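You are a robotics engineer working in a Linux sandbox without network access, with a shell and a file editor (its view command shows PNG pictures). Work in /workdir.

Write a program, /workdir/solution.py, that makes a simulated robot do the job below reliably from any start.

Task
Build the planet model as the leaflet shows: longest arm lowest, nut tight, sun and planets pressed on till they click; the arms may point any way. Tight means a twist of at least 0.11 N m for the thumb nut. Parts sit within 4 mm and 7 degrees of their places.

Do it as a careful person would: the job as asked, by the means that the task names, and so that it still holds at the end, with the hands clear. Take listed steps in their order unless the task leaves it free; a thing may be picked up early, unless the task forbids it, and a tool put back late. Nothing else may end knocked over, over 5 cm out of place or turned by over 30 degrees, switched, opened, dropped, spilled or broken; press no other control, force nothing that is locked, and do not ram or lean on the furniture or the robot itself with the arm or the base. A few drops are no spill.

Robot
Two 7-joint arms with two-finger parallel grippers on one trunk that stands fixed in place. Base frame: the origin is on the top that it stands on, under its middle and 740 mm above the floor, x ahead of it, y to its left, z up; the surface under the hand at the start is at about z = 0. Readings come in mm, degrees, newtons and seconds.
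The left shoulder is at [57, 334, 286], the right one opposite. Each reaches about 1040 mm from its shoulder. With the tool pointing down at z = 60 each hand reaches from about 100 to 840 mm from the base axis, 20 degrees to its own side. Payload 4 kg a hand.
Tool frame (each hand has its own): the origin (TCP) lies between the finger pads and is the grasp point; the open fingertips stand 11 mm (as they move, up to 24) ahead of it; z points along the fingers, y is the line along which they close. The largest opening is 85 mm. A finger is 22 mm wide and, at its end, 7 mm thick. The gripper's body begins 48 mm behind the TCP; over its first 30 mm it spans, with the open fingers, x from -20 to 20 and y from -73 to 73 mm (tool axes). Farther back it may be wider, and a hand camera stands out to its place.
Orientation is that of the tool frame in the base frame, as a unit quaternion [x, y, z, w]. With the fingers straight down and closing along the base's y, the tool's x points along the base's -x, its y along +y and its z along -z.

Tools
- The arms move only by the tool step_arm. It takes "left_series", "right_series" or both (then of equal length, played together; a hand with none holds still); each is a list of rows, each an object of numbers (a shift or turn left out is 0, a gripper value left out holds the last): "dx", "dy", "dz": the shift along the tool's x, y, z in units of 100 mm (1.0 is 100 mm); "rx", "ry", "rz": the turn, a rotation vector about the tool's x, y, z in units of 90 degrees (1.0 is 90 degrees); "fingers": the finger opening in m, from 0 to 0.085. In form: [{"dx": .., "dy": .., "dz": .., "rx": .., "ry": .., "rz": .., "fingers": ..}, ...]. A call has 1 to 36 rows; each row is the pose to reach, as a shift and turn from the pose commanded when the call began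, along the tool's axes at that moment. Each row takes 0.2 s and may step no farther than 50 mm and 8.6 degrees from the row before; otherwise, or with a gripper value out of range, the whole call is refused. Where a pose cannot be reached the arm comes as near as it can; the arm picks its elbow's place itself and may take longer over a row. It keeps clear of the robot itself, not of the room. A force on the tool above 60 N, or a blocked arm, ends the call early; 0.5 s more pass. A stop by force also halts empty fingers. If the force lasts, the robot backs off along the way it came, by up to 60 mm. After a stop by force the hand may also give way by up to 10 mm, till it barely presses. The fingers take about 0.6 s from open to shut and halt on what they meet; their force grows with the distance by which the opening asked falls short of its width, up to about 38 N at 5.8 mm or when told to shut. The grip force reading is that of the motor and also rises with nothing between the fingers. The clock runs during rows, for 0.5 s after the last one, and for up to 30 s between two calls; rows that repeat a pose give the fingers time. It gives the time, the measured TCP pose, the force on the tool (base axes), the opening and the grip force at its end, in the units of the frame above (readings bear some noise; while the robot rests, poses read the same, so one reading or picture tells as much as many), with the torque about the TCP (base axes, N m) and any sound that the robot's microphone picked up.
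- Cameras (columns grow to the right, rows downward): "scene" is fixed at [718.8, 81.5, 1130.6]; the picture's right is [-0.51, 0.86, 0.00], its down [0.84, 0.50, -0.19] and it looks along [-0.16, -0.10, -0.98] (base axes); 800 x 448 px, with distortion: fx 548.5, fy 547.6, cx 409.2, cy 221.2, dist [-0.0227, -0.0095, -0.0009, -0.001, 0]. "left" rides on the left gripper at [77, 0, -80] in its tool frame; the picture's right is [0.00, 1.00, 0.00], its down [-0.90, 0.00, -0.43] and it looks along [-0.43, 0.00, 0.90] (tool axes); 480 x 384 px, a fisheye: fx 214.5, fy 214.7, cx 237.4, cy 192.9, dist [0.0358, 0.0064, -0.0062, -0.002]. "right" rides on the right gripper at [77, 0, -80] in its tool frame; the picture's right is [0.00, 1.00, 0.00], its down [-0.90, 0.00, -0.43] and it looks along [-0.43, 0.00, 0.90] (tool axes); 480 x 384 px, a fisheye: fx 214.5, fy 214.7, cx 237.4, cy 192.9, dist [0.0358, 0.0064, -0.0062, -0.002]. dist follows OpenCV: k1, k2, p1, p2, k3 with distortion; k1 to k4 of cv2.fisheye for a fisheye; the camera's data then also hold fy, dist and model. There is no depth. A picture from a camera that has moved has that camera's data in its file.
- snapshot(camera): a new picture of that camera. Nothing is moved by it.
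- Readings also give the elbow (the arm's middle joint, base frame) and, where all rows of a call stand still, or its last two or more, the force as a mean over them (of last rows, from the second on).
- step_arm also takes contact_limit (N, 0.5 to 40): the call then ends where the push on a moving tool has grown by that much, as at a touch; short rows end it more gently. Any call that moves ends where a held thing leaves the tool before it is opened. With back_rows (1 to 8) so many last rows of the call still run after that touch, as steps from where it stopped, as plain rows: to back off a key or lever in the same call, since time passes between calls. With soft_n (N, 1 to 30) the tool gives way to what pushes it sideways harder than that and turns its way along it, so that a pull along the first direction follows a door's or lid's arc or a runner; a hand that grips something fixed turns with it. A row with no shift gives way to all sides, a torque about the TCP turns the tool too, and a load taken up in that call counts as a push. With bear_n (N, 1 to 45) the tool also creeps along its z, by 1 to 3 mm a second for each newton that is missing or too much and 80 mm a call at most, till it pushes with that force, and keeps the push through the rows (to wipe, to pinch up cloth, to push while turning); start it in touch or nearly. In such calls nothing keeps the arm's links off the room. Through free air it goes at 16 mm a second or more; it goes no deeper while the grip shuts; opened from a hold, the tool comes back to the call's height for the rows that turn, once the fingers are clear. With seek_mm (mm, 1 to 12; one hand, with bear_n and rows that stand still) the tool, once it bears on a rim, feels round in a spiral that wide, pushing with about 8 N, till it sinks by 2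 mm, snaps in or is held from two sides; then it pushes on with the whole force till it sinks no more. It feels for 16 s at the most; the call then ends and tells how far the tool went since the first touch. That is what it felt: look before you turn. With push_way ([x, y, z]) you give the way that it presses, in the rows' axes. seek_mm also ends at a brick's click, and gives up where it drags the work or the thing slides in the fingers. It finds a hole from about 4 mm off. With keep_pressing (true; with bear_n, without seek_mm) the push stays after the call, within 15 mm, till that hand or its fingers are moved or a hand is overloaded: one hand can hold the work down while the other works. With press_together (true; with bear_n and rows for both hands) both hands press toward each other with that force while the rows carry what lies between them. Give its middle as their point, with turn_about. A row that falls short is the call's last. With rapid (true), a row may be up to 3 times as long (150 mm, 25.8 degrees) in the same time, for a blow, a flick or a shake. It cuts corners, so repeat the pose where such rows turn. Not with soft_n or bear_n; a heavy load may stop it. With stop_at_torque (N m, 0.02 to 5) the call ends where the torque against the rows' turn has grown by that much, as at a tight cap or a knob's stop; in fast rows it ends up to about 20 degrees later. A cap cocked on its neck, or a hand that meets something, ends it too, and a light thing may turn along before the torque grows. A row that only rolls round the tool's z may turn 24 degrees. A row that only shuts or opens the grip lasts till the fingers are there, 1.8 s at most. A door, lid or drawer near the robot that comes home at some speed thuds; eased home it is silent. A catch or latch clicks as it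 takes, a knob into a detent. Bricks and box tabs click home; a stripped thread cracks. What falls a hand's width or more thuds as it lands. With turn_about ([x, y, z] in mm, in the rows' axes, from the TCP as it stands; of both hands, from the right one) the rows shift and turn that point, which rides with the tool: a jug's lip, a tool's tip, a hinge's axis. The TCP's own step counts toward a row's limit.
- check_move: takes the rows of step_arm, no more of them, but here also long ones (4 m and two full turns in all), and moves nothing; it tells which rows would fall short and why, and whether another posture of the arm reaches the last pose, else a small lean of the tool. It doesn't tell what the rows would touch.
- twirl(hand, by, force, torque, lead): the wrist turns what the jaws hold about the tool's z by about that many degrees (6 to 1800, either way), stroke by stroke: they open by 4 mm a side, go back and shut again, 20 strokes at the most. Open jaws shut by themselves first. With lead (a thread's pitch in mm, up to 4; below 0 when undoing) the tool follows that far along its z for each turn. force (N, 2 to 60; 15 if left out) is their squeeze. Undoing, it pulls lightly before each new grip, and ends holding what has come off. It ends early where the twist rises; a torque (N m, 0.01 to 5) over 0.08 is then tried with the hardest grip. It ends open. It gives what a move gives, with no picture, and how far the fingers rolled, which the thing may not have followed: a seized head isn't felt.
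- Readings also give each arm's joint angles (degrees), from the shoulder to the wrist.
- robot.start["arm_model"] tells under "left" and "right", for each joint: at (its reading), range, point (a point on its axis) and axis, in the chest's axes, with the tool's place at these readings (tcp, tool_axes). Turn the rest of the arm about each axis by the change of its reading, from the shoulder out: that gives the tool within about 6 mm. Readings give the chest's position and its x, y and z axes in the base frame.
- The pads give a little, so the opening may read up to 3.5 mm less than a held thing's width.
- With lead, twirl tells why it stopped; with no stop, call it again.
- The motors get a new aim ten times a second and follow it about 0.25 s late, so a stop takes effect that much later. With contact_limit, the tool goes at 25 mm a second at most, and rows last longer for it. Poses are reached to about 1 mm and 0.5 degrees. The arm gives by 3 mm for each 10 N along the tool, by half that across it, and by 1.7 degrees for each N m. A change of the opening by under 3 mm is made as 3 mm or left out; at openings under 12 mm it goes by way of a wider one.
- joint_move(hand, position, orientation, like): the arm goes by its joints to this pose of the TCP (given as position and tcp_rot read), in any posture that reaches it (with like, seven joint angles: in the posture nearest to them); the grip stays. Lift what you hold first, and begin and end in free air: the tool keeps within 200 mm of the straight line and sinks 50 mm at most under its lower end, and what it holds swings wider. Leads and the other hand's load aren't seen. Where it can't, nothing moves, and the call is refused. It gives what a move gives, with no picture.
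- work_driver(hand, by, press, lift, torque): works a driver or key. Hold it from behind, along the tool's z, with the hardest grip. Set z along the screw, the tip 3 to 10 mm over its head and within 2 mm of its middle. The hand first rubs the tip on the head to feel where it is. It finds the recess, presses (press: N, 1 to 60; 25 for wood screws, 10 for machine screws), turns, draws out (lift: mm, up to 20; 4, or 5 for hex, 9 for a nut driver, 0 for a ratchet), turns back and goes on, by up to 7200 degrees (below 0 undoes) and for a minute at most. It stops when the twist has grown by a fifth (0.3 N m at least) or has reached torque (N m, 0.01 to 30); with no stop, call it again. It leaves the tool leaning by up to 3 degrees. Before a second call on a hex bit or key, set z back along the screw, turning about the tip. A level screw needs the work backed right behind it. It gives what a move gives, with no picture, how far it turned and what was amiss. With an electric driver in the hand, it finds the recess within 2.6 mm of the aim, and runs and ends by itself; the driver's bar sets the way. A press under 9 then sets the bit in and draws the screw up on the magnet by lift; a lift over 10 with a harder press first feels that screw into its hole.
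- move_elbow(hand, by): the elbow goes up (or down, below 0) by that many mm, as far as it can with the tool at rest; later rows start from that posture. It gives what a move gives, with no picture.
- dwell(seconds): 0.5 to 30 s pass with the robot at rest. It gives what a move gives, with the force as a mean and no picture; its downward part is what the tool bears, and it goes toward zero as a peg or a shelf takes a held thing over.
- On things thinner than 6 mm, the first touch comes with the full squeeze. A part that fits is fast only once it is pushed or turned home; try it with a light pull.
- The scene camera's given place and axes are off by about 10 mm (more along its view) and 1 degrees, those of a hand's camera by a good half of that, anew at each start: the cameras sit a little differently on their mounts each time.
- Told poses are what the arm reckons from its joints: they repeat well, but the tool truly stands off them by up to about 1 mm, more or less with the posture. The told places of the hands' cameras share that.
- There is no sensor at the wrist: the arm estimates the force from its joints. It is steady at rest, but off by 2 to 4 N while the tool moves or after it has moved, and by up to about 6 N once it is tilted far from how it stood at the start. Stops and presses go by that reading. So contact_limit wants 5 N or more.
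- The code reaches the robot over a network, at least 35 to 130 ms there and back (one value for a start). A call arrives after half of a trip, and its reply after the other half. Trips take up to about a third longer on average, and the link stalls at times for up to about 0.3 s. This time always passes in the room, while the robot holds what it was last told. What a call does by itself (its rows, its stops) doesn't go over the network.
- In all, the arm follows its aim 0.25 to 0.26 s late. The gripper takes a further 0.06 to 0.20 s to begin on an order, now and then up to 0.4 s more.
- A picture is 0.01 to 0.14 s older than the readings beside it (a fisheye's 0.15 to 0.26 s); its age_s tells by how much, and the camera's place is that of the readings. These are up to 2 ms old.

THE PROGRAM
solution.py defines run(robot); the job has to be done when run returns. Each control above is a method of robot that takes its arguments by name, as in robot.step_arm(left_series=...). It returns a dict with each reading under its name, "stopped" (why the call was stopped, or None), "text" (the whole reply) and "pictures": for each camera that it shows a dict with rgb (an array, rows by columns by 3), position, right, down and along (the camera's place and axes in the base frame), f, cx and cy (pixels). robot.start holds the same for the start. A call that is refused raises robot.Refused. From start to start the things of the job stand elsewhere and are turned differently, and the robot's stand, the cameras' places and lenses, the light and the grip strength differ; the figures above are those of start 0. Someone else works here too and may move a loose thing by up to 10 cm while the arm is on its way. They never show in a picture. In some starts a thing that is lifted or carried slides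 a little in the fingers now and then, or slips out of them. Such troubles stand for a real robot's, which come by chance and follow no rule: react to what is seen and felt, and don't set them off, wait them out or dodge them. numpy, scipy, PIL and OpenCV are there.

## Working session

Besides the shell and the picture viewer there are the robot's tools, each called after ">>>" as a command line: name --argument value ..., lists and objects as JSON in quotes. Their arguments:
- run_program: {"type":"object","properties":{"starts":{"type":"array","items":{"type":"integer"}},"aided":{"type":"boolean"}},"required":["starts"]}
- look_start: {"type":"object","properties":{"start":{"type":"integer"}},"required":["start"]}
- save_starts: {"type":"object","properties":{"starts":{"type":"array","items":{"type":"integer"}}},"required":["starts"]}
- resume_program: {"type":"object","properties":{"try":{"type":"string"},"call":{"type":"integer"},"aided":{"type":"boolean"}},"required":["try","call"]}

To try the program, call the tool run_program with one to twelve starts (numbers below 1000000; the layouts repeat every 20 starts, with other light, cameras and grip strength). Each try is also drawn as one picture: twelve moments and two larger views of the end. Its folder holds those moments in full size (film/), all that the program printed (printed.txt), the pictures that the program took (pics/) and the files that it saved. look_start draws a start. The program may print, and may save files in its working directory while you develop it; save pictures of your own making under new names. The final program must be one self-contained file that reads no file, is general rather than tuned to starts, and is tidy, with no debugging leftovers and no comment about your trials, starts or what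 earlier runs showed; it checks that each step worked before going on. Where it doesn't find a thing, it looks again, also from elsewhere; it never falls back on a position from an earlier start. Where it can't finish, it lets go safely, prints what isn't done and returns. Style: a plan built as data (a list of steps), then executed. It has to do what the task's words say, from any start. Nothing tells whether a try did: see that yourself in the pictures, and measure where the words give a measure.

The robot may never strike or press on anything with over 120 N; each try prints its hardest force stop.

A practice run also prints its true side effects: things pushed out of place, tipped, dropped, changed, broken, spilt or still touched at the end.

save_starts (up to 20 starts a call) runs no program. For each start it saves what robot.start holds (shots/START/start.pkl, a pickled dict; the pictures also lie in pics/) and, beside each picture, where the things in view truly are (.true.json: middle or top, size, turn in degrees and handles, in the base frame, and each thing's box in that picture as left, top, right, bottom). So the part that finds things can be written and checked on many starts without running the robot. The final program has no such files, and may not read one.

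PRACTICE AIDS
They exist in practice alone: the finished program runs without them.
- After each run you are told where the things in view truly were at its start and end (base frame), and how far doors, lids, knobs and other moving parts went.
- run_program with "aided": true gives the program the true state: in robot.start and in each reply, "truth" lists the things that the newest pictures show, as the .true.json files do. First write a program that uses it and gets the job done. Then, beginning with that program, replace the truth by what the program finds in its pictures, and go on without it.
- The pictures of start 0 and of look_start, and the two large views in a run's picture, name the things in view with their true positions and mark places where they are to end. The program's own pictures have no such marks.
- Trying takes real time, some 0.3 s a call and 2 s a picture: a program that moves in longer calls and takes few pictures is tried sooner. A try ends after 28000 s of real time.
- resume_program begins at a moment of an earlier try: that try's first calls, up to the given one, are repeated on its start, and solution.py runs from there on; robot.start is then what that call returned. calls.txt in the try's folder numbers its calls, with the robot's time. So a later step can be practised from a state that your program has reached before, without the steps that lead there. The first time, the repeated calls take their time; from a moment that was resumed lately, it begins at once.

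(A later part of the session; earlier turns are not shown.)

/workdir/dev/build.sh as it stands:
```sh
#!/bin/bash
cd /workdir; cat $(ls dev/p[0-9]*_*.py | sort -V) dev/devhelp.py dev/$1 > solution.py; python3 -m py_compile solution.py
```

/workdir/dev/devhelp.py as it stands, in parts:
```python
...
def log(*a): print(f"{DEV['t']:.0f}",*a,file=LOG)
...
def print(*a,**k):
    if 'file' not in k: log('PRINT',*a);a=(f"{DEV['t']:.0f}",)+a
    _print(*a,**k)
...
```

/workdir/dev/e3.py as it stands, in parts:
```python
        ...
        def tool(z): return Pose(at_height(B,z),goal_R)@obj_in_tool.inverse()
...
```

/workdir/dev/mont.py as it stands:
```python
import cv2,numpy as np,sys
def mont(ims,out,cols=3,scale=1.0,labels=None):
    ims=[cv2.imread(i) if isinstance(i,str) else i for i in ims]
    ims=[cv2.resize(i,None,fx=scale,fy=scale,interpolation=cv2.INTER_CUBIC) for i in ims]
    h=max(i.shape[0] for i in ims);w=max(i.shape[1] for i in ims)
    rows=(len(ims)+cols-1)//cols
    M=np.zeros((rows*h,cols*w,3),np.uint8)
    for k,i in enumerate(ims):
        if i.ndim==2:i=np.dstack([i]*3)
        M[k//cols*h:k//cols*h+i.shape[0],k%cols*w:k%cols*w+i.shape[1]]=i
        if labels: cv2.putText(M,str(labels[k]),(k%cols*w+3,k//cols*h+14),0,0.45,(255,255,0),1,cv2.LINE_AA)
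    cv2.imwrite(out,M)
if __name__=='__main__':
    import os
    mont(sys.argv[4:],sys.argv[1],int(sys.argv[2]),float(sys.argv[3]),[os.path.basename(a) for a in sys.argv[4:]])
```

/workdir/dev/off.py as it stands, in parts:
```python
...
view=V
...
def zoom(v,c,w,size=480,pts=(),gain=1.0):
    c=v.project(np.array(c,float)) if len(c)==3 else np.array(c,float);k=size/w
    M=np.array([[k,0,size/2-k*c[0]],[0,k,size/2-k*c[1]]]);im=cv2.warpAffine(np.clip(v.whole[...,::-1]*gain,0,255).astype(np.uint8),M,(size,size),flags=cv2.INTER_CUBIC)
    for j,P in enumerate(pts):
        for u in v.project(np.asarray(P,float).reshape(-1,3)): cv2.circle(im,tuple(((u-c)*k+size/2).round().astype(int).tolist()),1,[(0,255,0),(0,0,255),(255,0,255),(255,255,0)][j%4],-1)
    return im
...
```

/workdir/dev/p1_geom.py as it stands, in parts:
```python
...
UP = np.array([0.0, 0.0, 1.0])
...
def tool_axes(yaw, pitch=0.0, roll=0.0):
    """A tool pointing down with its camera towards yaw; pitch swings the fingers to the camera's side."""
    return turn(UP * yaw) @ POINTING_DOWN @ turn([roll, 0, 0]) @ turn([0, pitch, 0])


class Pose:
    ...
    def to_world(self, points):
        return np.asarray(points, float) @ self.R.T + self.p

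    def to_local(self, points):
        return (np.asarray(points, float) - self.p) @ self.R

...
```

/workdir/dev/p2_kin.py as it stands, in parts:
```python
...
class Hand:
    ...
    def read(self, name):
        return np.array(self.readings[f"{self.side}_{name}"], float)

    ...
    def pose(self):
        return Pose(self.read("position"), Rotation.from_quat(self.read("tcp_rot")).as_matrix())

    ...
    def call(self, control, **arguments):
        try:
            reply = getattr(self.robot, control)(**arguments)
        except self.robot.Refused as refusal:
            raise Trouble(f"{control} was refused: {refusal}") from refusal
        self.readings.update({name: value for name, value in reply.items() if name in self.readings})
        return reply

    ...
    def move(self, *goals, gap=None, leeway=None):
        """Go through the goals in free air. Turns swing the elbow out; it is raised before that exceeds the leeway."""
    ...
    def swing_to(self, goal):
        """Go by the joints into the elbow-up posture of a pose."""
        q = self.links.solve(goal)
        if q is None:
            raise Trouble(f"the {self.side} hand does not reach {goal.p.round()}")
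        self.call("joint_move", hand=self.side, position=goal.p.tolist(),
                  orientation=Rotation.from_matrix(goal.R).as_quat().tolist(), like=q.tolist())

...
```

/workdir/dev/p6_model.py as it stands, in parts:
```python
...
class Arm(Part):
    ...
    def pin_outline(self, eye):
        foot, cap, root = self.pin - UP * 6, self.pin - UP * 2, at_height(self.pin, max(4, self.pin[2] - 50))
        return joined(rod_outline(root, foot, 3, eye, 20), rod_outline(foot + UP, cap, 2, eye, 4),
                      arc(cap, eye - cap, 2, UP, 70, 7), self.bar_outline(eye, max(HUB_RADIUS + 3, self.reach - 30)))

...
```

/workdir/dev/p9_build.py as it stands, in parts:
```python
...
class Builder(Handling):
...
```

```bash
cd /workdir/runs/025_start0 && cat > /workdir/dev/lg.sh <<'E'
#!/bin/bash
# lg.sh run from to [full]
f=$(ls -d /workdir/runs/$1*/ | head -1)log.txt
awk -v a=${2:-0} -v b=${3:-99999} '$1+0>=a && $1+0<=b' $f | sed -e 's/\[\[.*\]\]//' -e "s/{'[lr][a-z_]*': /{/" -e 's/  */ /g' | if [ -z "$4" ]; then grep -v " #\| view "; else cat; fi | cut -c1-${W:-220}
E
chmod +x /workdir/dev/lg.sh; /workdir/dev/lg.sh 025 0 9999 f | grep -v "view" | head -120
```

```text
0 STEP 11 press Mercury on after call 0
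0 > pick Mercury
0 > locate Mercury
0 = choose_grasp Mercury -> [left <[521.3 231.5 32. ] tilt180@0 x@75> 14.60] (0.0s)
883 keys {}
883 #1 r move_ {'by': 200} p=[413.2 5.2 252.9] F=[ 0.5 0.1 -0.5] gap=85.2 ['right hand out of reach, approached as far as the arm can: row 1'] [ 36 27 -11 82 6 72 -11] dr24 wall310
884 keys {"right joints allow a turn about the tool's z of": '[170.0, -250.0]'}
884 #2 r step_ {3} p=[ 388.7 -120.3 276.6] F=[ 0.9 1.5 -0.9] gap=85.2 [] [ 26 13 -7 97 1 70 -14] dr10 wall345
886 #3 r step_ {3} p=[ 364.6 -243.8 301.3] F=[ 0.8 1.7 -0.5] gap=85.2 [] [ 16 2 1 105 0 73 -12] dr1 wall320
887 #4 r step_ {3} p=[ 339.4 -370.2 323.7] F=[ 1.4 1.7 -1. ] gap=85.2 [] [ 4 -4 12 107 1 76 -6] dr6 wall313
888 #5 r step_ {2} p=[ 323.2 -452.3 341.3] F=[ 1.6 2.1 -1.9] gap=85.2 [] [ -3 -4 20 104 1 80 -2] dr9 wall316
889 keys {"left joints allow a turn about the tool's z of": '[210.0, -140.0]'}
889 #6 l step_ {3} p=[393.4 366.7 266.3] F=[-0.8 0.5 1.2] gap=85.2 [] [ -7 7 0 107 0 66 -34] dr1 wall264
890 #7 l step_ {3} p=[464.7 284.4 193.8] F=[-1. 0.6 0.6] gap=85.2 [] [ 5 20 -2 104 1 56 -62] dr3 wall283
892 #8 l step_ {3} p=[533.6 199.6 121. ] F=[-0.6 0.4 -0.1] gap=85.2 [] [ 16 36 2 93 -2 51 -83] dr4 wall278
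893 #9 l step_ {1} p=[556. 173.5 96.7] F=[-0.2 0.5 0.3] gap=85.2 [] [ 20 41 4 88 -3 51 -90] dr11 wall254
894 keys {'left_mean force': '[-0.22, 0.56, 0.32]', 'right_mean force': '[0.96, 2.25, -1.16]'}
894 keys {'taken': ''}
896 #12 l step_ {3} p=[555.8 173.1 199.6] F=[-1.6 -0.6 -0.2] gap=85.2 [] [ 20 34 5 80 -3 66 -90] dr12 wall287
898 #13 l step_ {3} p=[505.6 212.4 199.9] F=[-0.3 -0.1 0.7] gap=85.2 [] [ 14 26 -1 93 0 60 -68] dr1 wall314
899 #14 l step_ {3} p=[453.7 249.9 200.2] F=[-0.1 0.3 0.4] gap=85.2 [] [ 8 20 -5 104 3 57 -44] dr10 wall288
901 #15 l step_ {3} p=[455. 250.8 96.9] F=[-1.1 -0.9 -0.3] gap=85.2 [] [ 6 30 -6 112 4 39 -45] dr16 wall293
902 #16 l step_ {1} p=[454. 250.4 95.7] F=[-0.6 -1.1 1.6] gap=85.2 [] [ 7 30 -6 112 5 39 -46] dr16 wall296
903 search Mercury scores 0.83 0.35 0.27 q 0.82 <[521.1 229.8 15.2] tilt0@-44 x@-0>
903 = find_socket Mercury [v0 v1] -> None 0.15 (0.0s)
903 = locate Mercury -> [v0 v1] <[521.1 229.8 15.2] tilt0@99 x@0> (0.6s)
903 = choose_grasp Mercury -> [left <[521.1 229.8 33.7] tilt180@0 x@-15> 14.60] (0.2s)
905 #19 l step_ {3} p=[487.9 240.2 87.3] F=[-1.5 -0.1 0.2] gap=30.3 [] [ 4 34 -12 106 10 41 -29] dr33 wall283
905 keys {'left hand out of reach, approached as far as the arm can': 'row 1'}
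905 #20 l move_ {'by': 200} p=[487.8 240.3 87.6] F=[-1.6 0. 0.3] gap=30.3 ['left hand out of reach, approached as far as the arm can: row 1'] [ 4 34 -12 106 10 41 -29] dr32 wall284
907 #21 l step_ {3} p=[520.8 229.6 78.1] F=[-0.4 -0.7 0.7] gap=30.3 [] [ 1 40 -17 99 15 44 -10] dr52 wall262
908 #24 l step_ {1} p=[521.2 229.8 54.4] F=[-0.1 0. 0.1] gap=30.3 [] [ 2 42 -16 100 16 41 -11] dr51 wall251
909 #25 l step_ {1} p=[520.9 229.6 55.8] F=[-0.1 1.2 0. ] gap=30.3 [] [ 2 42 -16 100 16 41 -12] dr50 wall252
911 #26 l step_ {6, 'contact': 7} p=[521.3 230.1 34. ] F=[-0.7 -0.1 0.6] gap=30.3 [] [ 2 44 -15 100 17 38 -12] dr50 wall240
912 #27 l step_ {1} p=[521.2 230. 33.6] F=[-0.8 0.6 0.5] gap=30.3 [] [ 2 44 -15 101 17 37 -12] dr50 wall241
913 #28 l step_ {1} p=[521.1 229.9 33.6] F=[-0.8 0.6 0.5] gap=14.7 [] [ 2 44 -15 101 17 37 -12] dr50 wall241
914 #29 l step_ {1} p=[520.8 229.8 79.3] F=[-1. 0.5 -0.7] gap=14.7 [] [ 1 39 -17 99 15 44 -10] dr51 wall264
914 = pick Mercury -> None <[-0.1 0. 18.6] tilt180@38 x@-15>14.7 (0.9s)
914 > inspect_socket Mercury
915 #30 l move_ {'by': 200} p=[520.7 229.8 78.7] F=[-1. 0.7 0.9] gap=14.7 ['left hand out of reach, approached as far as the arm can: row 1'] [ 8 38 -6 100 5 43 -2] dr17 wall268
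916 #31 l step_ {3} p=[508. 197.8 124.5] F=[0.5 0.6 1.4] gap=14.7 [] [ -9 34 -22 102 -4 43 22] dr62 wall233
918 #32 l move_ {'by': 200} p=[507.6 198.4 123.6] F=[-0.3 0.2 1. ] gap=14.7 ['left hand out of reach, approached as far as the arm can: row 1'] [ -1 33 -10 102 -14 44 31] dr27 wall267
919 #33 l step_ {3} p=[494.2 167.3 168. ] F=[-0.7 -0.1 0.5] gap=14.7 [] [-16 32 -24 104 -24 46 55] dr64 wall209
920 #34 l move_ {'by': 200} p=[494.8 167.6 167.8] F=[ 0.1 -0.1 0.6] gap=14.7 ['left hand out of reach, approached as far as the arm can: row 1'] [ -6 30 -10 104 -34 50 63] dr26 wall247
921 #35 l step_ {3} p=[480.5 136.1 211.8] F=[-0.6 -0.1 1.5] gap=14.7 [] [-18 31 -21 106 -44 54 87] dr55 wall202
923 #36 l move_ {'by': 200} p=[480.4 135.9 211.7] F=[-1. 1. 1.3] gap=14.7 ['left hand out of reach, approached as far as the arm can: row 1'] [ -5 29 -2 107 -53 61 94] dr4 wall253
925 #37 l step_ {3} p=[467.4 104.5 255.6] F=[0.3 1.5 0.9] gap=14.7 [] [-12 30 -9 110 -63 67 117] dr23 wall225
926 #38 l move_ {'by': 200} p=[467.4 104.5 255.9] F=[0.3 1.6 1. ] gap=14.7 ['left hand out of reach, approached as far as the arm can: row 1'] [-12 30 -9 110 -63 67 117] dr23 wall225
927 #39 l step_ {3} p=[454.8 74.6 300.9] F=[0.6 1.6 0.8] gap=14.7 [] [-18 34 -16 114 -73 73 139] dr45 wall200
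928 #40 l move_ {'by': 200} p=[454.7 74.7 300.7] F=[1.6 0.9 0.8] gap=14.7 ['left hand out of reach, approached as far as the arm can: row 1'] [-18 34 -16 114 -73 73 139] dr46 wall199
929 #41 l step_ {1} p=[449.9 63.3 315.6] F=[1.8 1.4 0.6] gap=14.7 [] [-19 35 -18 116 -76 75 147] dr53 wall194
930 = fit_in_hand Mercury [v3] -> 0.80 <[-0.3 -0. 17.5] tilt180@38 x@-15> (0.0s)
931 #44 r step_ {3} p=[ 342.4 -394.4 328.5] F=[-0.1 0.6 -2.7] gap=85.2 [] [ -3 0 22 104 -11 81 19] dr1 wall314
932 #45 r step_ {3} p=[ 359. -336.9 314.8] F=[-0.3 0.2 -1.2] gap=85.2 [] [ -5 5 22 106 -25 83 42] dr13 wall311
934 #46 r step_ {3} p=[ 378.1 -279.5 302.2] F=[ 0.4 -0.3 -1.4] gap=85.2 [] [ -8 10 20 110 -37 83 64] dr21 wall304
934 #47 r move_ {'by': 200} p=[ 378.1 -279.8 302.4] F=[ 0. 0.4 -1.3] gap=85.2 ['right hand out of reach, approached as far as the arm can: row 1'] [ -8 10 20 110 -37 83 64] dr21 wall304
936 #48 r step_ {3} p=[ 395.3 -221.8 289. ] F=[-1.1 0.7 -1.3] gap=85.2 [] [ -8 17 17 114 -50 83 88] dr30 wall297
936 #49 r move_ {'by': 200} p=[ 395.2 -222.1 289.2] F=[-1. 0.7 -1.2] gap=85.2 ['right hand out of reach, approached as far as the arm can: row 1'] [ -8 17 17 114 -50 83 88] dr30 wall297
938 #50 r step_ {3} p=[ 413.4 -164.7 276. ] F=[-1.2 -0.1 -1.2] gap=85.2 [] [-10 26 10 118 -63 83 115] dr26 wall282
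938 #51 r move_ {'by': 200} p=[ 413.6 -164.6 276. ] F=[-0.9 -0.1 -1.1] gap=85.2 ['right hand out of reach, approached as far as the arm can: row 1'] [-10 26 10 118 -63 83 115] dr25 wall282
940 #52 r step_ {3} p=[ 431.6 -106.8 262.7] F=[-1.3 1.2 -1.8] gap=85.2 [] [-10 37 2 119 -74 84 141] dr8 wall269
941 #53 r step_ {3} p=[450.6 -49.6 250.8] F=[-1.6 0.4 -3.4] gap=85.2 [] [ -9 50 -6 117 -84 87 167] dr24 wall261
942 #54 r step_ {3} p=[449.8 59.1 249.1] F=[-1.5 0.5 -1.6] gap=85.2 [] [ 4 51 -11 116 -98 79 168] dr45 wall265
944 #57 r step_ {3} p=[450.1 -49.5 250.4] F=[-1. 2. -2.] gap=85.2 [] [ -8 50 -6 117 -84 87 167] dr23 wall261
944 = find_socket Mercury [v4] -> [ 0.01 -1. -0.08] 1.21 (0.0s)
944 = inspect_socket Mercury -> None <[-0.3 -0. 17.5] tilt175@174 x@169> (0.4s)
944 = best_goal Mercury -> <[454.2 -44.8 117. ] tilt0@0 x@-120> (0.0s)
944 > aim_ball Mercury
945 #58 r move_ {'by': 200} p=[450.1 -49.3 250.1] F=[-1.1 1.8 -2.1] gap=85.2 ['right hand out of reach, approached as far as the arm can: row 1'] [ -8 50 -6 117 -84 87 167] dr23 wall261
946 #59 r step_ {3} p=[ 431.5 -108.1 263.2] F=[-1.8 2.1 -2.7] gap=85.2 [] [-11 37 2 120 -74 84 141] dr6 wall266
948 #60 r step_ {3} p=[ 414.5 -164.4 276. ] F=[-0.3 1.7 -2.3] gap=85.2 [] [-11 26 9 118 -62 83 114] dr21 wall278
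948 #61 r move_ {'by': 200} p=[ 414.6 -164.4 276. ] F=[-0.4 1.5 -2.3] gap=85.2 ['right hand out of reach, approached as far as the arm can: row 1'] [-11 26 9 118 -62 83 114] dr21 wall278
950 #62 r step_ {3} p=[ 395.7 -222.6 289.3] F=[ 0. 2.5 -1.9] gap=85.2 [] [-10 17 15 114 -50 83 88] dr26 wall292
950 #63 r move_ {'by': 200} p=[ 396. -222.2 289. ] F=[-0.1 2.4 -2. ] gap=85.2 ['right hand out of reach, approached as far as the arm can: row 1'] [-10 17 15 114 -50 83 88] dr25 wall292
952 #64 r step_ {3} p=[ 377. -280.7 302.8] F=[-0.5 2.3 -3. ] gap=85.2 [] [ -8 10 19 110 -37 83 64] dr21 wall303
952 #65 r move_ {'by': 200} p=[ 377.6 -279.9 302.2] F=[-0.6 2.2 -3.2] gap=85.2 ['right hand out of reach, approached as far as the arm can: row 1'] [ -8 10 19 110 -37 83 64] dr21 wall303
954 #66 r step_ {3} p=[ 358.3 -338.1 314.9] F=[ 0.3 1.4 -2.8] gap=85.2 [] [ -6 4 21 106 -24 82 41] dr12 wall310
955 #67 r step_ {3} p=[ 341.5 -394.4 326.7] F=[ 0.1 1.2 -2.1] gap=85.2 [] [ -5 0 21 104 -12 81 20] dr2 wall314
956 #68 r step_ {3} p=[ 323.3 -452.8 340.4] F=[-0.7 0.9 -1.7] gap=85.2 [] [ -4 -3 20 103 1 80 -1] dr7 wall316
958 #69 l move_ {'by': 200} p=[449.8 62.8 315.5] F=[0.8 1.3 1.2] gap=14.7 ['left hand out of reach, approached as far as the arm can: row 1'] [ -5 33 1 116 -80 85 149] dr2 wall249
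959 #70 l step_ {3} p=[452.9 39.4 293.5] F=[0.7 1.1 0.5] gap=14.7 [] [ 2 29 2 114 -78 75 123] dr7 wall276
960 #71 l step_ {3} p=[455.3 16. 272.2] F=[0.4 1. 1.2] gap=14.7 [] [ 11 27 6 111 -73 67 94] dr14 wall306
961 #72 l step_ {3} p=[458.5 -7.5 249.9] F=[-1.3 1. 1.6] gap=14.7 [] [ 21 26 9 107 -67 59 63] dr21 wall314
962 #73 l move_ {'by': 200} p=[458.3 -7.4 250.1] F=[-1.2 0.9 1.5] gap=14.7 ['left hand out of reach, approached as far as the arm can: row 1'] [ 21 26 9 107 -67 59 64] dr21 wall314
963 #74 l step_ {3} p=[460.8 -31.1 228.9] F=[0.2 0.8 1. ] gap=14.7 [] [ 35 28 18 101 -58 57 30] dr43 wall308
964 #75 l move_ {'by': 200} p=[460.8 -31.2 228.5] F=[0. 0.6 1.1] gap=14.7 ['left hand out of reach, approached as far as the arm can: row 1'] [ 35 28 18 100 -58 57 30] dr43 wall308
966 #76 l step_ {3} p=[463.9 -54.2 207.3] F=[-0.1 0.9 1.5] gap=14.7 [] [ 46 32 25 93 -48 57 -3] dr62 wall293
967 #77 l move_ {'by': 200} p=[464.2 -53.7 207.6] F=[-0.2 0. 2.3] gap=14.7 ['left hand out of reach, approached as far as the arm can: row 1'] [ 37 30 11 92 -41 53 -9] dr27 wall298
969 #78 l step_ {3} p=[467.3 -78.6 185.6] F=[-1. -0.2 2. ] gap=14.7 [] [ 48 36 20 83 -33 59 -40] dr51 wall273
969 #79 l move_ {'by': 200} p=[467. -78.6 185.3] F=[-0.6 0.1 2.1] gap=14.7 ['left hand out of reach, approached as far as the arm can: row 1'] [ 48 36 20 83 -33 59 -40] dr51 wall273
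971 #80 l step_ {3} p=[ 469.5 -101.5 163.3] F=[-0.1 0.3 0.8] gap=14.7 [] [ 56 45 28 71 -29 68 -68] dr72 wall233
972 #81 l move_ {'by': 200} p=[ 469.4 -101.1 163.3] F=[ 0.1 -0.2 1. ] gap=14.7 ['left hand out of reach, approached as far as the arm can: row 1'] [ 51 44 17 70 -21 66 -73] dr44 wall240
973 #82 l step_ {1} p=[ 471.2 -109.2 156.9] F=[-0.4 0.1 1.1] gap=14.7 [] [ 53 47 19 65 -21 70 -81] dr49 wall223
975 #85 l move_ {'by': 200} p=[ 471.1 -109.1 157. ] F=[-0.4 0.2 1.1] gap=14.7 ['left hand out of reach, approached as far as the arm can: row 1'] [ 53 47 19 66 -21 70 -81] dr49 wall223
976 #86 l step_ {2} p=[455.6 -44.3 155.9] F=[-1. 0.6 -0.6] gap=14.7 [] [ 51 40 19 80 -20 63 -76] dr51 wall259
978 = fit_in_hand Mercury [v6] -> 0.82 <[-0.4 -0. 17.6] tilt175@174 x@169> (0.0s)
978 = aim_ball Mercury <[454.2 -44.8 117. ] tilt0@0 x@-120> -> [453.36 -46.17 115.78] [0.63 [-0.88 -1.34 -0.22]] (0.4s)
978 #89 l step_ {1} p=[454.9 -44.7 142.7] F=[-1.2 1. 0.9] gap=14.7 [] [ 51 40 19 81 -20 62 -76] dr52 wall255
979 #90 l step_ {1} p=[454.8 -45.1 142.6] F=[-0.8 1.6 0.4] gap=14.7 [] [ 51 40 19 81 -20 62 -76] dr51 wall255
981 #91 l step_ {1} p=[454. -43.6 142.1] F=[-2. 0. 1.2] gap=14.7 [] [ 51 40 19 81 -20 61 -75] dr52 wall256
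981 #92 l step_ {1} p=[454.5 -44.6 142.2] F=[-2.6 -0.2 0.2] gap=14.7 [] [ 51 40 19 81 -20 62 -76] dr51 wall255
982 keys {'stopped in row 2 (left hand)': 'the force on the tool changed by as much as was asked; the c'}
982 #93 l step_ {2, 'contact': 6} p=[454.1 -44.7 140.6] F=[-1. 0.7 0.5] gap=14.7 ['stopped in row 2 (left hand): the force on the tool changed by as much as was asked; the commanded p'] [ 51 40 19 81 -20 61 -76] dr52 wal
990 keys {'the left tool went since the first touch': '[1.6, -0.1, -1.2]', 'stopped in row 4 (left hand)': 'it sank and bears again, or is held from two sides; the comm', 'heard': 'snap'}
990 #94 l step_ {4, 'bear_n': 14, 'seek_mm': 3, 'push_wa': 3} p=[456.6 -44.1 133.9] F=[-1.3 0.5 1.3] gap=14.7 ['the left tool went since the first touch: [1.6, -0.1, -1.2]', 'heard: snap', 'stopped in row 4 (left hand): 
992 #95 l step_ {4} p=[456.2 -44.4 133.5] F=[-1.1 -0.3 0.2] gap=18.3 [] [ 51 41 18 81 -20 61 -75] dr51 wall250
993 #96 l step_ {1} p=[456.2 -44.4 133.5] F=[-1.1 -0.1 0.2] gap=24.3 [] [ 51 41 18 81 -20 61 -75] dr51 wall250
994 #97 l step_ {1} p=[456.3 -43.9 178.3] F=[-1. 0.5 0.3] gap=24.3 [] [ 51 38 19 78 -19 67 -77] dr49 wall264
994 > confirm Mercury
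994 = confirm Mercury left -> None [0.96 1.00] (0.0s)
994 STEP 12 press Venus on after call 99
994 > pick Venus
994 > locate Venus
994 = choose_grasp Venus -> [left <[596.8 301.3 34.4] tilt180@0 x@135> 17.20] (0.0s)
996 #100 l move_ {'by': 200} p=[456.4 -44.1 178.5] F=[-1.1 0.4 0.5] gap=24.3 ['left hand out of reach, approached as far as the arm can: row 1'] [ 51 38 19 77 -19 67 -77] dr49 wall264
997 #101 l step_ {3} p=[495. 19.5 200.2] F=[-1.9 1.2 0.9] gap=85.2 [] [ 46 37 24 77 -20 71 -84] dr59 wall272
998 #102 l move_ {'by': 200} p=[494.7 18.6 199.8] F=[-1.3 -1. 0.8] gap=85.2 ['left hand out of reach, approached as far as the arm can: row 1'] [ 38 36 10 77 -11 69 -91] dr24 wall277
999 #103 l step_ {3} p=[552.2 113.7 200. ] F=[-1.4 -0.8 -0.6] gap=85.2 [] [ 32 37 17 76 -14 70 -101] dr42 wall273
1000 #104 l move_ {'by': 200} p=[552.1 113.8 200. ] F=[-0.9 -0.1 0. ] gap=85.2 ['left hand out of reach, approached as far as the arm can: row 1'] [ 32 36 17 76 -14 70 -101] dr42 wall273
1001 #105 l step_ {3} p=[609. 208. 200.4] F=[-0.6 0.4 0.9] gap=85.2 [] [ 24 41 24 69 -17 74 -112] dr58 wall253
```

```bash
cd /workdir/runs/025_start0 && /workdir/dev/lg.sh 025 1005 9999 f | grep -v "view\|step_ {3}\|move_" | head -50; cd /workdir/dev; cat > t.py <<'E'
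exec(open('/workdir/dev/off.py').read())
ims=[]
for n in (4,5,6,7,12,13,14,15):
    v=view('025',n)
    P=v.parts
    b=P['Mercury'] if n<8 else P['Venus']
    a=P[b.name+' arm']
    if n in(4,12):
        c=v.tool.to_world([62,0,-15]);ims.append(zoom(v,c,110,360))
    else:
        top=a.pose.to_world(a.pin)
        ims.append(zoom(v,top+UP*5,110,360,[a.pose.to_world(a.pin_outline(a.pose.to_local(v.eye))[0])]))
cv2.imwrite('/tmp/a.png',np.vstack([np.hstack(ims[:4]),np.hstack(ims[4:])]))
E
python3 t.py
```

```text
1008 #111 l step_ {1} p=[666.4 301.4 100. ] F=[0.3 0.9 0.6] gap=85.2 [] [ 9 51 14 66 -12 64 -130] dr37 wall266
1014 search Saturn scores 0.77 q 0.92 <[477.5 285.4 21.3] tilt2@-7 x@0>
1014 search Venus scores 0.93 0.57 0.56 q 0.79 <[596.9 301.7 18.5] tilt0@-28 x@-0>
1014 = find_socket Venus [v8 v9] -> None 0.10 (0.0s)
1014 = locate Venus -> [v8 v9] <[596.9 301.7 18.5] tilt0@-3 x@0> (0.5s)
1014 = choose_grasp Venus -> [left <[596.9 301.7 35.6] tilt180@0 x@90> 17.20] (0.1s)
1016 #120 l step_ {2} p=[597.3 301.1 80.7] F=[-1.8 -0.2 0.1] gap=33.6 [] [ 4 44 2 84 -2 51 -92] dr5 wall237
1018 #123 l step_ {1} p=[596.7 301.9 57.4] F=[-0.7 0. 0.4] gap=33.6 [] [ 4 46 2 86 -2 48 -92] dr6 wall241
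1020 #124 l step_ {6, 'contact': 7} p=[597. 302. 35.2] F=[-0.9 0.2 1. ] gap=33.6 [] [ 4 48 2 86 -2 45 -91] dr6 wall252
1020 #125 l step_ {1} p=[597.2 302. 35.6] F=[-0.9 0.2 1. ] gap=33.6 [] [ 4 48 2 86 -2 45 -91] dr6 wall251
1021 #126 l step_ {1} p=[596.7 300.6 35.6] F=[-1.3 0.9 0.4] gap=33.6 [] [ 4 48 2 86 -2 45 -92] dr6 wall251
1022 #127 l step_ {1} p=[597.2 302.3 35.7] F=[-1.3 -0.1 0.9] gap=33.6 [] [ 4 48 2 86 -2 45 -91] dr6 wall251
1023 #128 l step_ {1} p=[597.2 302.1 35.5] F=[-1.8 -0.1 0.8] gap=33.6 [] [ 4 48 2 86 -2 45 -91] dr7 wall252
1023 #129 l step_ {1} p=[596.4 301.4 35.6] F=[-1.3 0.8 1. ] gap=33.6 [] [ 4 48 2 87 -2 45 -91] dr7 wall251
1024 #130 l step_ {1} p=[596.4 301.5 35.7] F=[-1.4 0.8 0.9] gap=17.1 [] [ 4 48 2 87 -2 45 -91] dr7 wall251
1025 #131 l step_ {1} p=[596.3 301.6 81.1] F=[ 0.3 -0.4 -0.1] gap=17.1 [] [ 4 44 2 85 -2 51 -91] dr8 wall239
1025 = pick Venus -> None <[ 0.2 0. 17.2] tilt180@90 x@90>17.1 (0.8s)
1025 > inspect_socket Venus
1045 #148 l step_ {2} p=[450.5 62.1 315.2] F=[0.4 1.6 0.9] gap=17.1 [] [-11 34 -8 116 -79 80 148] dr23 wall225
1046 = fit_in_hand Venus [v11] -> 0.57 <[ 0.4 -0. 18. ] tilt180@90 x@90> (0.0s)
1061 = find_socket Venus [v12] -> [-0. -0.99 -0.13] 1.12 (0.0s)
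1061 = inspect_socket Venus -> None <[ 0.4 -0. 18. ] tilt178@-174 x@-167> (0.4s)
1061 = best_goal Venus -> <[533.3 -29.2 118.3] tilt0@0 x@-20> (0.1s)
1061 > aim_ball Venus
1083 #183 l step_ {2} p=[533.3 -29. 158.5] F=[-1.3 0.9 1.1] gap=17.1 [] [ 42 44 8 69 -4 66 153] dr19 wall238
1084 = fit_in_hand Venus [v14] -> 0.72 <[ 0.6 -0. 18.5] tilt178@-174 x@-167> (0.0s)
1084 = aim_ball Venus <[533.3 -29.2 118.3] tilt0@0 x@-20> -> [532.65 -29.67 115.65] [0.78 [-0.66 -0.47 -0.35]] (0.3s)
1085 #186 l step_ {1} p=[533.1 -29.9 144.7] F=[-0.2 -0.2 1.9] gap=17.1 [] [ 41 45 7 70 -5 63 153] dr18 wall235
1086 #187 l step_ {1} p=[531.2 -29.3 144.4] F=[0. 0.2 0.1] gap=17.1 [] [ 41 45 7 70 -4 64 153] dr19 wall234
1087 #188 l step_ {1} p=[532.9 -30. 144.2] F=[-1.7 -0.1 0.5] gap=17.1 [] [ 42 45 9 70 -6 63 154] dr22 wall235
1087 #189 l step_ {1} p=[532.9 -29.9 144.3] F=[-1.7 -0.2 0.4] gap=17.1 [] [ 42 45 9 70 -6 63 154] dr22 wall235
1088 #190 l step_ {1} p=[532.2 -28.7 144.4] F=[-1.5 -1.5 0.2] gap=17.1 [] [ 42 45 9 70 -6 64 154] dr23 wall235
1089 #191 l step_ {2, 'contact': 6} p=[532.5 -30. 138.2] F=[-1.8 0.1 2.9] gap=17.1 [] [ 42 45 8 71 -6 62 154] dr22 wall235
1090 #192 l step_ {4, 'bear_n': 12, 'push_wa': 3} p=[533.2 -30.4 136.1] F=[-2.2 0.6 11.2] gap=17.1 [] [ 42 45 8 71 -6 62 154] dr22 wall236
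1092 #193 l step_ {4, 'bear_n': 18, 'push_wa': 3} p=[533. -30.6 135.2] F=[-3.9 1.9 17.1] gap=17.1 [] [ 42 45 8 71 -6 61 154] dr22 wall236
1093 #194 l step_ {4, 'bear_n': 25, 'push_wa': 3} p=[533.6 -31.2 134.1] F=[-5.8 3.2 24. ] gap=17.1 ['heard: snap'] [ 42 45 8 71 -6 61 154] dr22 wall236
1094 #195 l step_ {2} p=[533.5 -31.1 134.5] F=[-2.2 0.3 14.4] gap=17.1 [] [ 42 45 8 71 -6 61 154] dr22 wall236
1095 #196 l step_ {2} p=[533.5 -31.3 134.8] F=[-1.8 0.3 9.9] gap=17.1 [] [ 42 45 8 71 -6 62 153] dr21 wall237
1096 #197 l step_ {2} p=[533.3 -31.1 135.1] F=[-0.5 0.1 6.1] gap=17.1 [] [ 42 45 8 71 -5 62 153] dr21 wall237
1097 #198 l step_ {2} p=[533.2 -31. 135.2] F=[ 0.1 -0.3 4.6] gap=17.1 [] [ 42 45 8 71 -5 62 153] dr21 wall236
1098 #199 l step_ {2} p=[532.8 -30.2 135.2] F=[ 1. -0.9 2.7] gap=17.1 [] [ 42 45 8 71 -5 61 153] dr22 wall236
1100 #200 l step_ {4} p=[532.8 -30.3 135. ] F=[-0.3 0.1 1.2] gap=20.7 [] [ 42 45 8 70 -5 62 154] dr21 wall237
1101 #201 l step_ {1} p=[532.8 -30.3 135. ] F=[-1.5 0. 1.1] gap=26.7 [] [ 42 45 8 70 -5 62 153] dr21 wall237
1101 #202 l step_ {1} p=[533.1 -29. 180.6] F=[-0.6 0.5 0.2] gap=26.7 [] [ 41 43 8 67 -4 68 153] dr19 wall245
1101 > confirm Venus
1102 = confirm Venus left -> None [0.99 1.00] (0.0s)
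```

View /tmp/a.png

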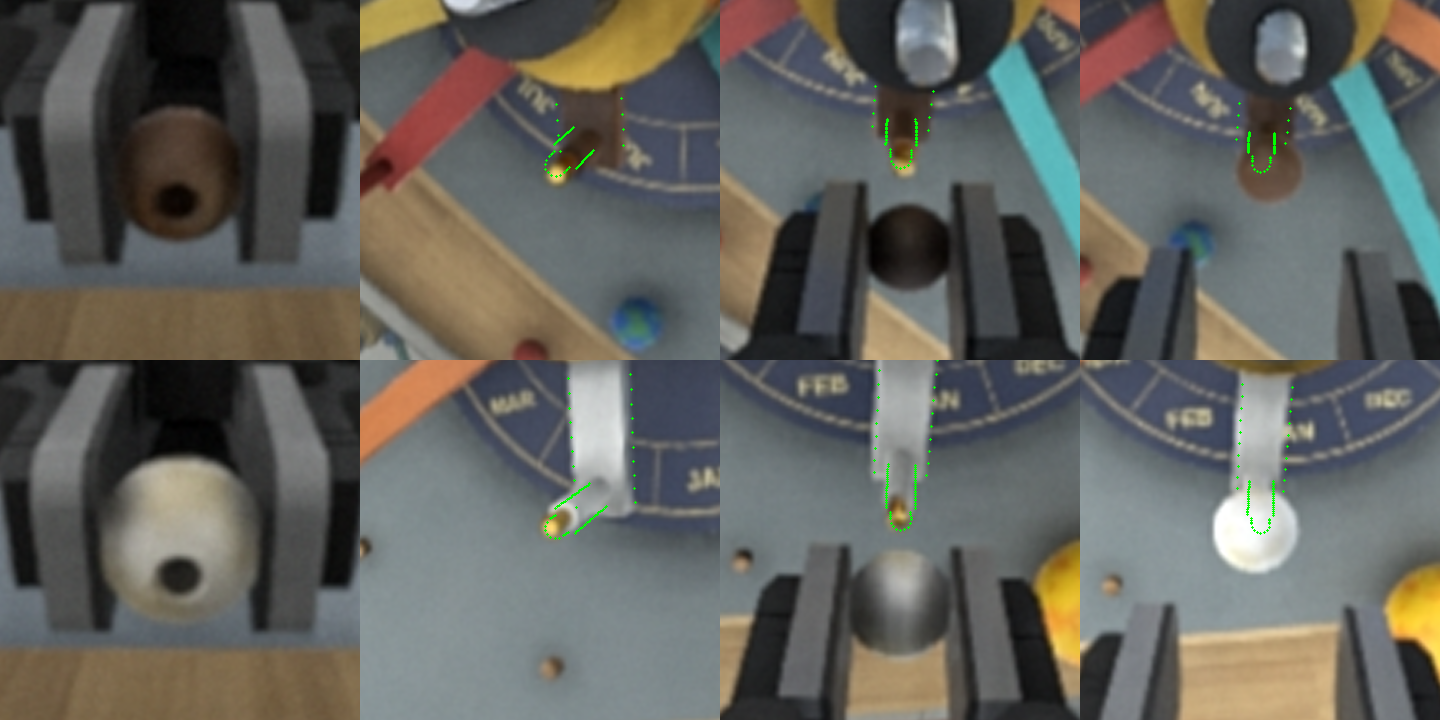

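```bash
cd /workdir/dev && cat > e7.py <<'E'
def run(robot):
    b=Builder(robot);h=b.hands[0]
    h.swing_to(Pose([480,-20,200],tool_axes(0)))
    h.move(Pose([480,-20,180],tool_axes(0)))
    R=h.pose.R;cmd=h.pose.p.copy();p0=cmd.copy()
    def go(*ds,rest=0,**k):
        nonlocal cmd
        rows=[];tot=np.zeros(3)
        for d in list(ds)+[(0,0,0)]*rest:
            tot=tot+d;l=tot@R/100;rows.append(dict(dx=l[0],dy=l[1],dz=l[2]))
        h.call('step_arm',left_series=rows,**k);cmd=cmd+tot
        return (h.pose.p-cmd).round(1)
    def show(n,L): print(n,' '.join('(%.1f %.1f %.1f)'%tuple(x) for x in L))
    show('updown',[go((0,0,6),(0,0,-6)) for _ in range(6)])
    show('updown rest',[go((0,0,6),(0,0,-6),rest=3) for _ in range(6)])
    show('slow',[go((0,0,3),(0,0,3),*[(0,0,-1)]*6) for _ in range(6)])
    show('lat',[go((3,3,3),(-3,-3,-3)) for _ in range(6)])
    show('lat2',[go((-3,-3,3),(3,3,-3)) for _ in range(6)])
    show('y+',[go((0,.3,0)) for _ in range(8)])
    show('y-',[go((0,-.3,0)) for _ in range(8)])
    show('x+',[go((.3,0,0)) for _ in range(8)])
    show('x-',[go((-.3,0,0)) for _ in range(8)])
    show('z-',[go((0,0,-.3)) for _ in range(8)])
    show('z-2',[go((0,0,-2)) for _ in range(8)])
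    show('zero',[go((0,0,0)) for _ in range(4)])
    show('tiny',[go((0,0.02,0)) for _ in range(8)])
    show('feel',[go((0,0,-2),contact_limit=8) for _ in range(8)])
E
./build.sh e7.py
```

```text
(no output)
```

>>> run_program --starts '[0]'

```text
start 0: the program ran to its end; ended at 103 s after 100 calls; force stops 0; side effects: none; picture: runs/026_start0/film.png
truly, at the start (base frame, mm): planet model base middle [480.0, -20.0, 74.0], turned 90.0 degrees; planet arm middle [379.0, -285.0, 52.0], turned 90.0 degrees; planet arm middle [437.0, -251.0, 47.0], turned -90.0 degrees; planet arm middle [458.0, -476.0, 43.0], turned -88.0 degrees; planet arm middle [553.0, -219.0, 38.0], turned -90.0 degrees; planet arm middle [611.0, -341.0, 34.0], turned 90.0 degrees; planet arm middle [367.0, 196.0, 29.0], turned 126.0 degrees; planet arm middle [355.0, 361.0, 25.0], turned -177.0 degrees; planet arm middle [660.0, -85.0, 18.0], turned 75.0 degrees; brass collar middle [521.0, 395.0, 10.0], turned -6.0 degrees; model neptune ball middle [408.0, 306.0, 18.0], turned 17.0 degrees; model uranus ball middle [580.0, 107.0, 18.0], turned -58.0 degrees; model saturn ball middle [466.0, 228.0, 20.0], turned 94.0 degrees; model jupiter ball middle [640.0, 140.0, 23.0], turned -119.0 degrees; model mars ball middle [309.0, -83.0, 7.0], turned 132.0 degrees; model earth ball middle [367.0, -100.0, 17.0], turned 157.0 degrees
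truly, at the end (base frame, mm): planet model base middle [480.0, -20.0, 74.0], turned 90.0 degrees; planet arm middle [379.0, -285.0, 52.0], turned 90.0 degrees; planet arm middle [437.0, -251.0, 47.0], turned -90.0 degrees; planet arm middle [458.0, -476.0, 43.0], turned -88.0 degrees; planet arm middle [553.0, -219.0, 38.0], turned -90.0 degrees; planet arm middle [611.0, -341.0, 34.0], turned 90.0 degrees; planet arm middle [367.0, 196.0, 29.0], turned 126.0 degrees; planet arm middle [355.0, 361.0, 25.0], turned -177.0 degrees; planet arm middle [660.0, -85.0, 18.0], turned 75.0 degrees; brass collar middle [521.0, 395.0, 10.0], turned -6.0 degrees; model neptune ball middle [408.0, 306.0, 18.0], turned 17.0 degrees; model uranus ball middle [580.0, 107.0, 18.0], turned -58.0 degrees; model saturn ball middle [466.0, 228.0, 20.0], turned 94.0 degrees; model jupiter ball middle [640.0, 140.0, 23.0], turned -119.0 degrees; model mars ball middle [309.0, -83.0, 7.0], turned 132.0 degrees; model earth ball middle [367.0, -100.0, 17.0], turned 157.0 degrees
17 updown (-0.3 -0.2 0.0) (-0.2 -0.4 -0.3) (-0.5 0.4 -0.2) (-0.2 0.0 0.1) (-0.2 -0.2 -0.2) (-0.1 -0.3 -0.5)
26 updown rest (-0.5 0.4 0.4) (-0.2 0.0 -0.1) (-0.3 0.0 -0.2) (0.0 -0.2 -0.1) (-0.3 0.1 -0.1) (-0.4 0.2 -0.3)
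39 slow (-0.1 -0.1 0.1) (-0.2 -0.1 -0.3) (-0.3 0.0 0.1) (-0.2 -0.1 -0.5) (-0.2 -0.1 -0.4) (-0.2 0.2 -0.1)
45 lat (-0.2 -0.4 -0.3) (-0.9 -0.4 -0.4) (-0.2 0.1 0.2) (-0.1 0.0 -0.2) (-0.2 0.0 0.0) (-0.3 0.1 -0.1)
51 lat2 (-0.3 -0.2 -0.3) (-0.1 -0.2 0.1) (-0.7 0.1 -0.1) (-0.9 -0.1 -0.3) (-0.6 0.2 -0.4) (-0.7 -0.3 -0.2)
57 y+ (-0.6 -0.5 -0.2) (-0.6 -0.8 -0.3) (-0.3 0.3 -0.5) (-0.3 -0.1 -0.5) (-0.3 -0.4 -0.5) (-0.3 -0.7 -0.5) (-0.9 -0.0 -0.5) (-0.9 -0.4 -0.5)
63 y- (-0.9 -0.1 -0.6) (-0.9 0.2 -0.5) (-0.3 -0.5 -0.3) (-0.3 -0.1 -0.4) (-0.3 0.2 -0.3) (-0.3 0.5 -0.4) (-0.6 -0.7 -0.5) (-0.6 -0.3 -0.5)
69 x+ (-0.9 -0.3 -0.5) (-0.1 0.3 -0.4) (-0.5 0.2 -0.5) (-0.6 -0.4 -0.6) (-0.9 -0.3 -0.2) (-0.1 0.5 0.0) (-0.5 0.3 -0.1) (-0.6 -0.5 -0.3)
75 x- (-0.3 -0.2 0.0) (-0.0 -0.3 0.0) (-0.6 -1.1 0.0) (-0.6 0.1 0.0) (-0.2 -0.3 -0.2) (-0.0 -0.3 -0.2) (0.3 -0.3 -0.1) (-0.2 -1.0 -0.2)
81 z- (-0.6 -0.3 0.3) (-0.7 -0.3 0.3) (-0.6 -0.3 -0.6) (-0.6 -0.3 -0.3) (-0.6 -0.3 0.1) (-0.6 -0.3 0.4) (-0.8 -0.2 -0.5) (-0.8 -0.2 -0.1)
88 z-2 (-0.5 -0.4 -0.7) (-0.7 -0.4 0.0) (-0.6 -0.4 -0.3) (-0.6 -0.5 -0.4) (-0.6 -0.6 0.2) (-0.5 -0.4 0.1) (-0.3 -0.6 -0.1) (-0.5 -0.6 -0.3)
91 zero (-0.5 -0.6 0.0) (-0.5 -0.6 0.0) (-0.5 -0.6 -0.1) (-0.5 -0.6 0.0)
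97 tiny (-0.5 -0.6 -0.1) (-0.5 -0.6 -0.1) (-0.5 -0.6 -0.1) (-0.5 -0.7 -0.1) (-0.5 -0.7 -0.1) (-0.5 -0.6 -0.1) (-0.5 -0.6 0.0) (-0.5 -0.7 0.0)
103 feel (-0.5 -0.7 -0.5) (-0.7 -0.9 -0.4) (-0.7 -0.6 -0.6) (-0.8 -0.6 0.3) (-0.7 -0.7 -0.1) (0.0 -0.3 -0.4) (-0.3 -1.0 0.1) (-0.3 -0.7 -0.2)
```

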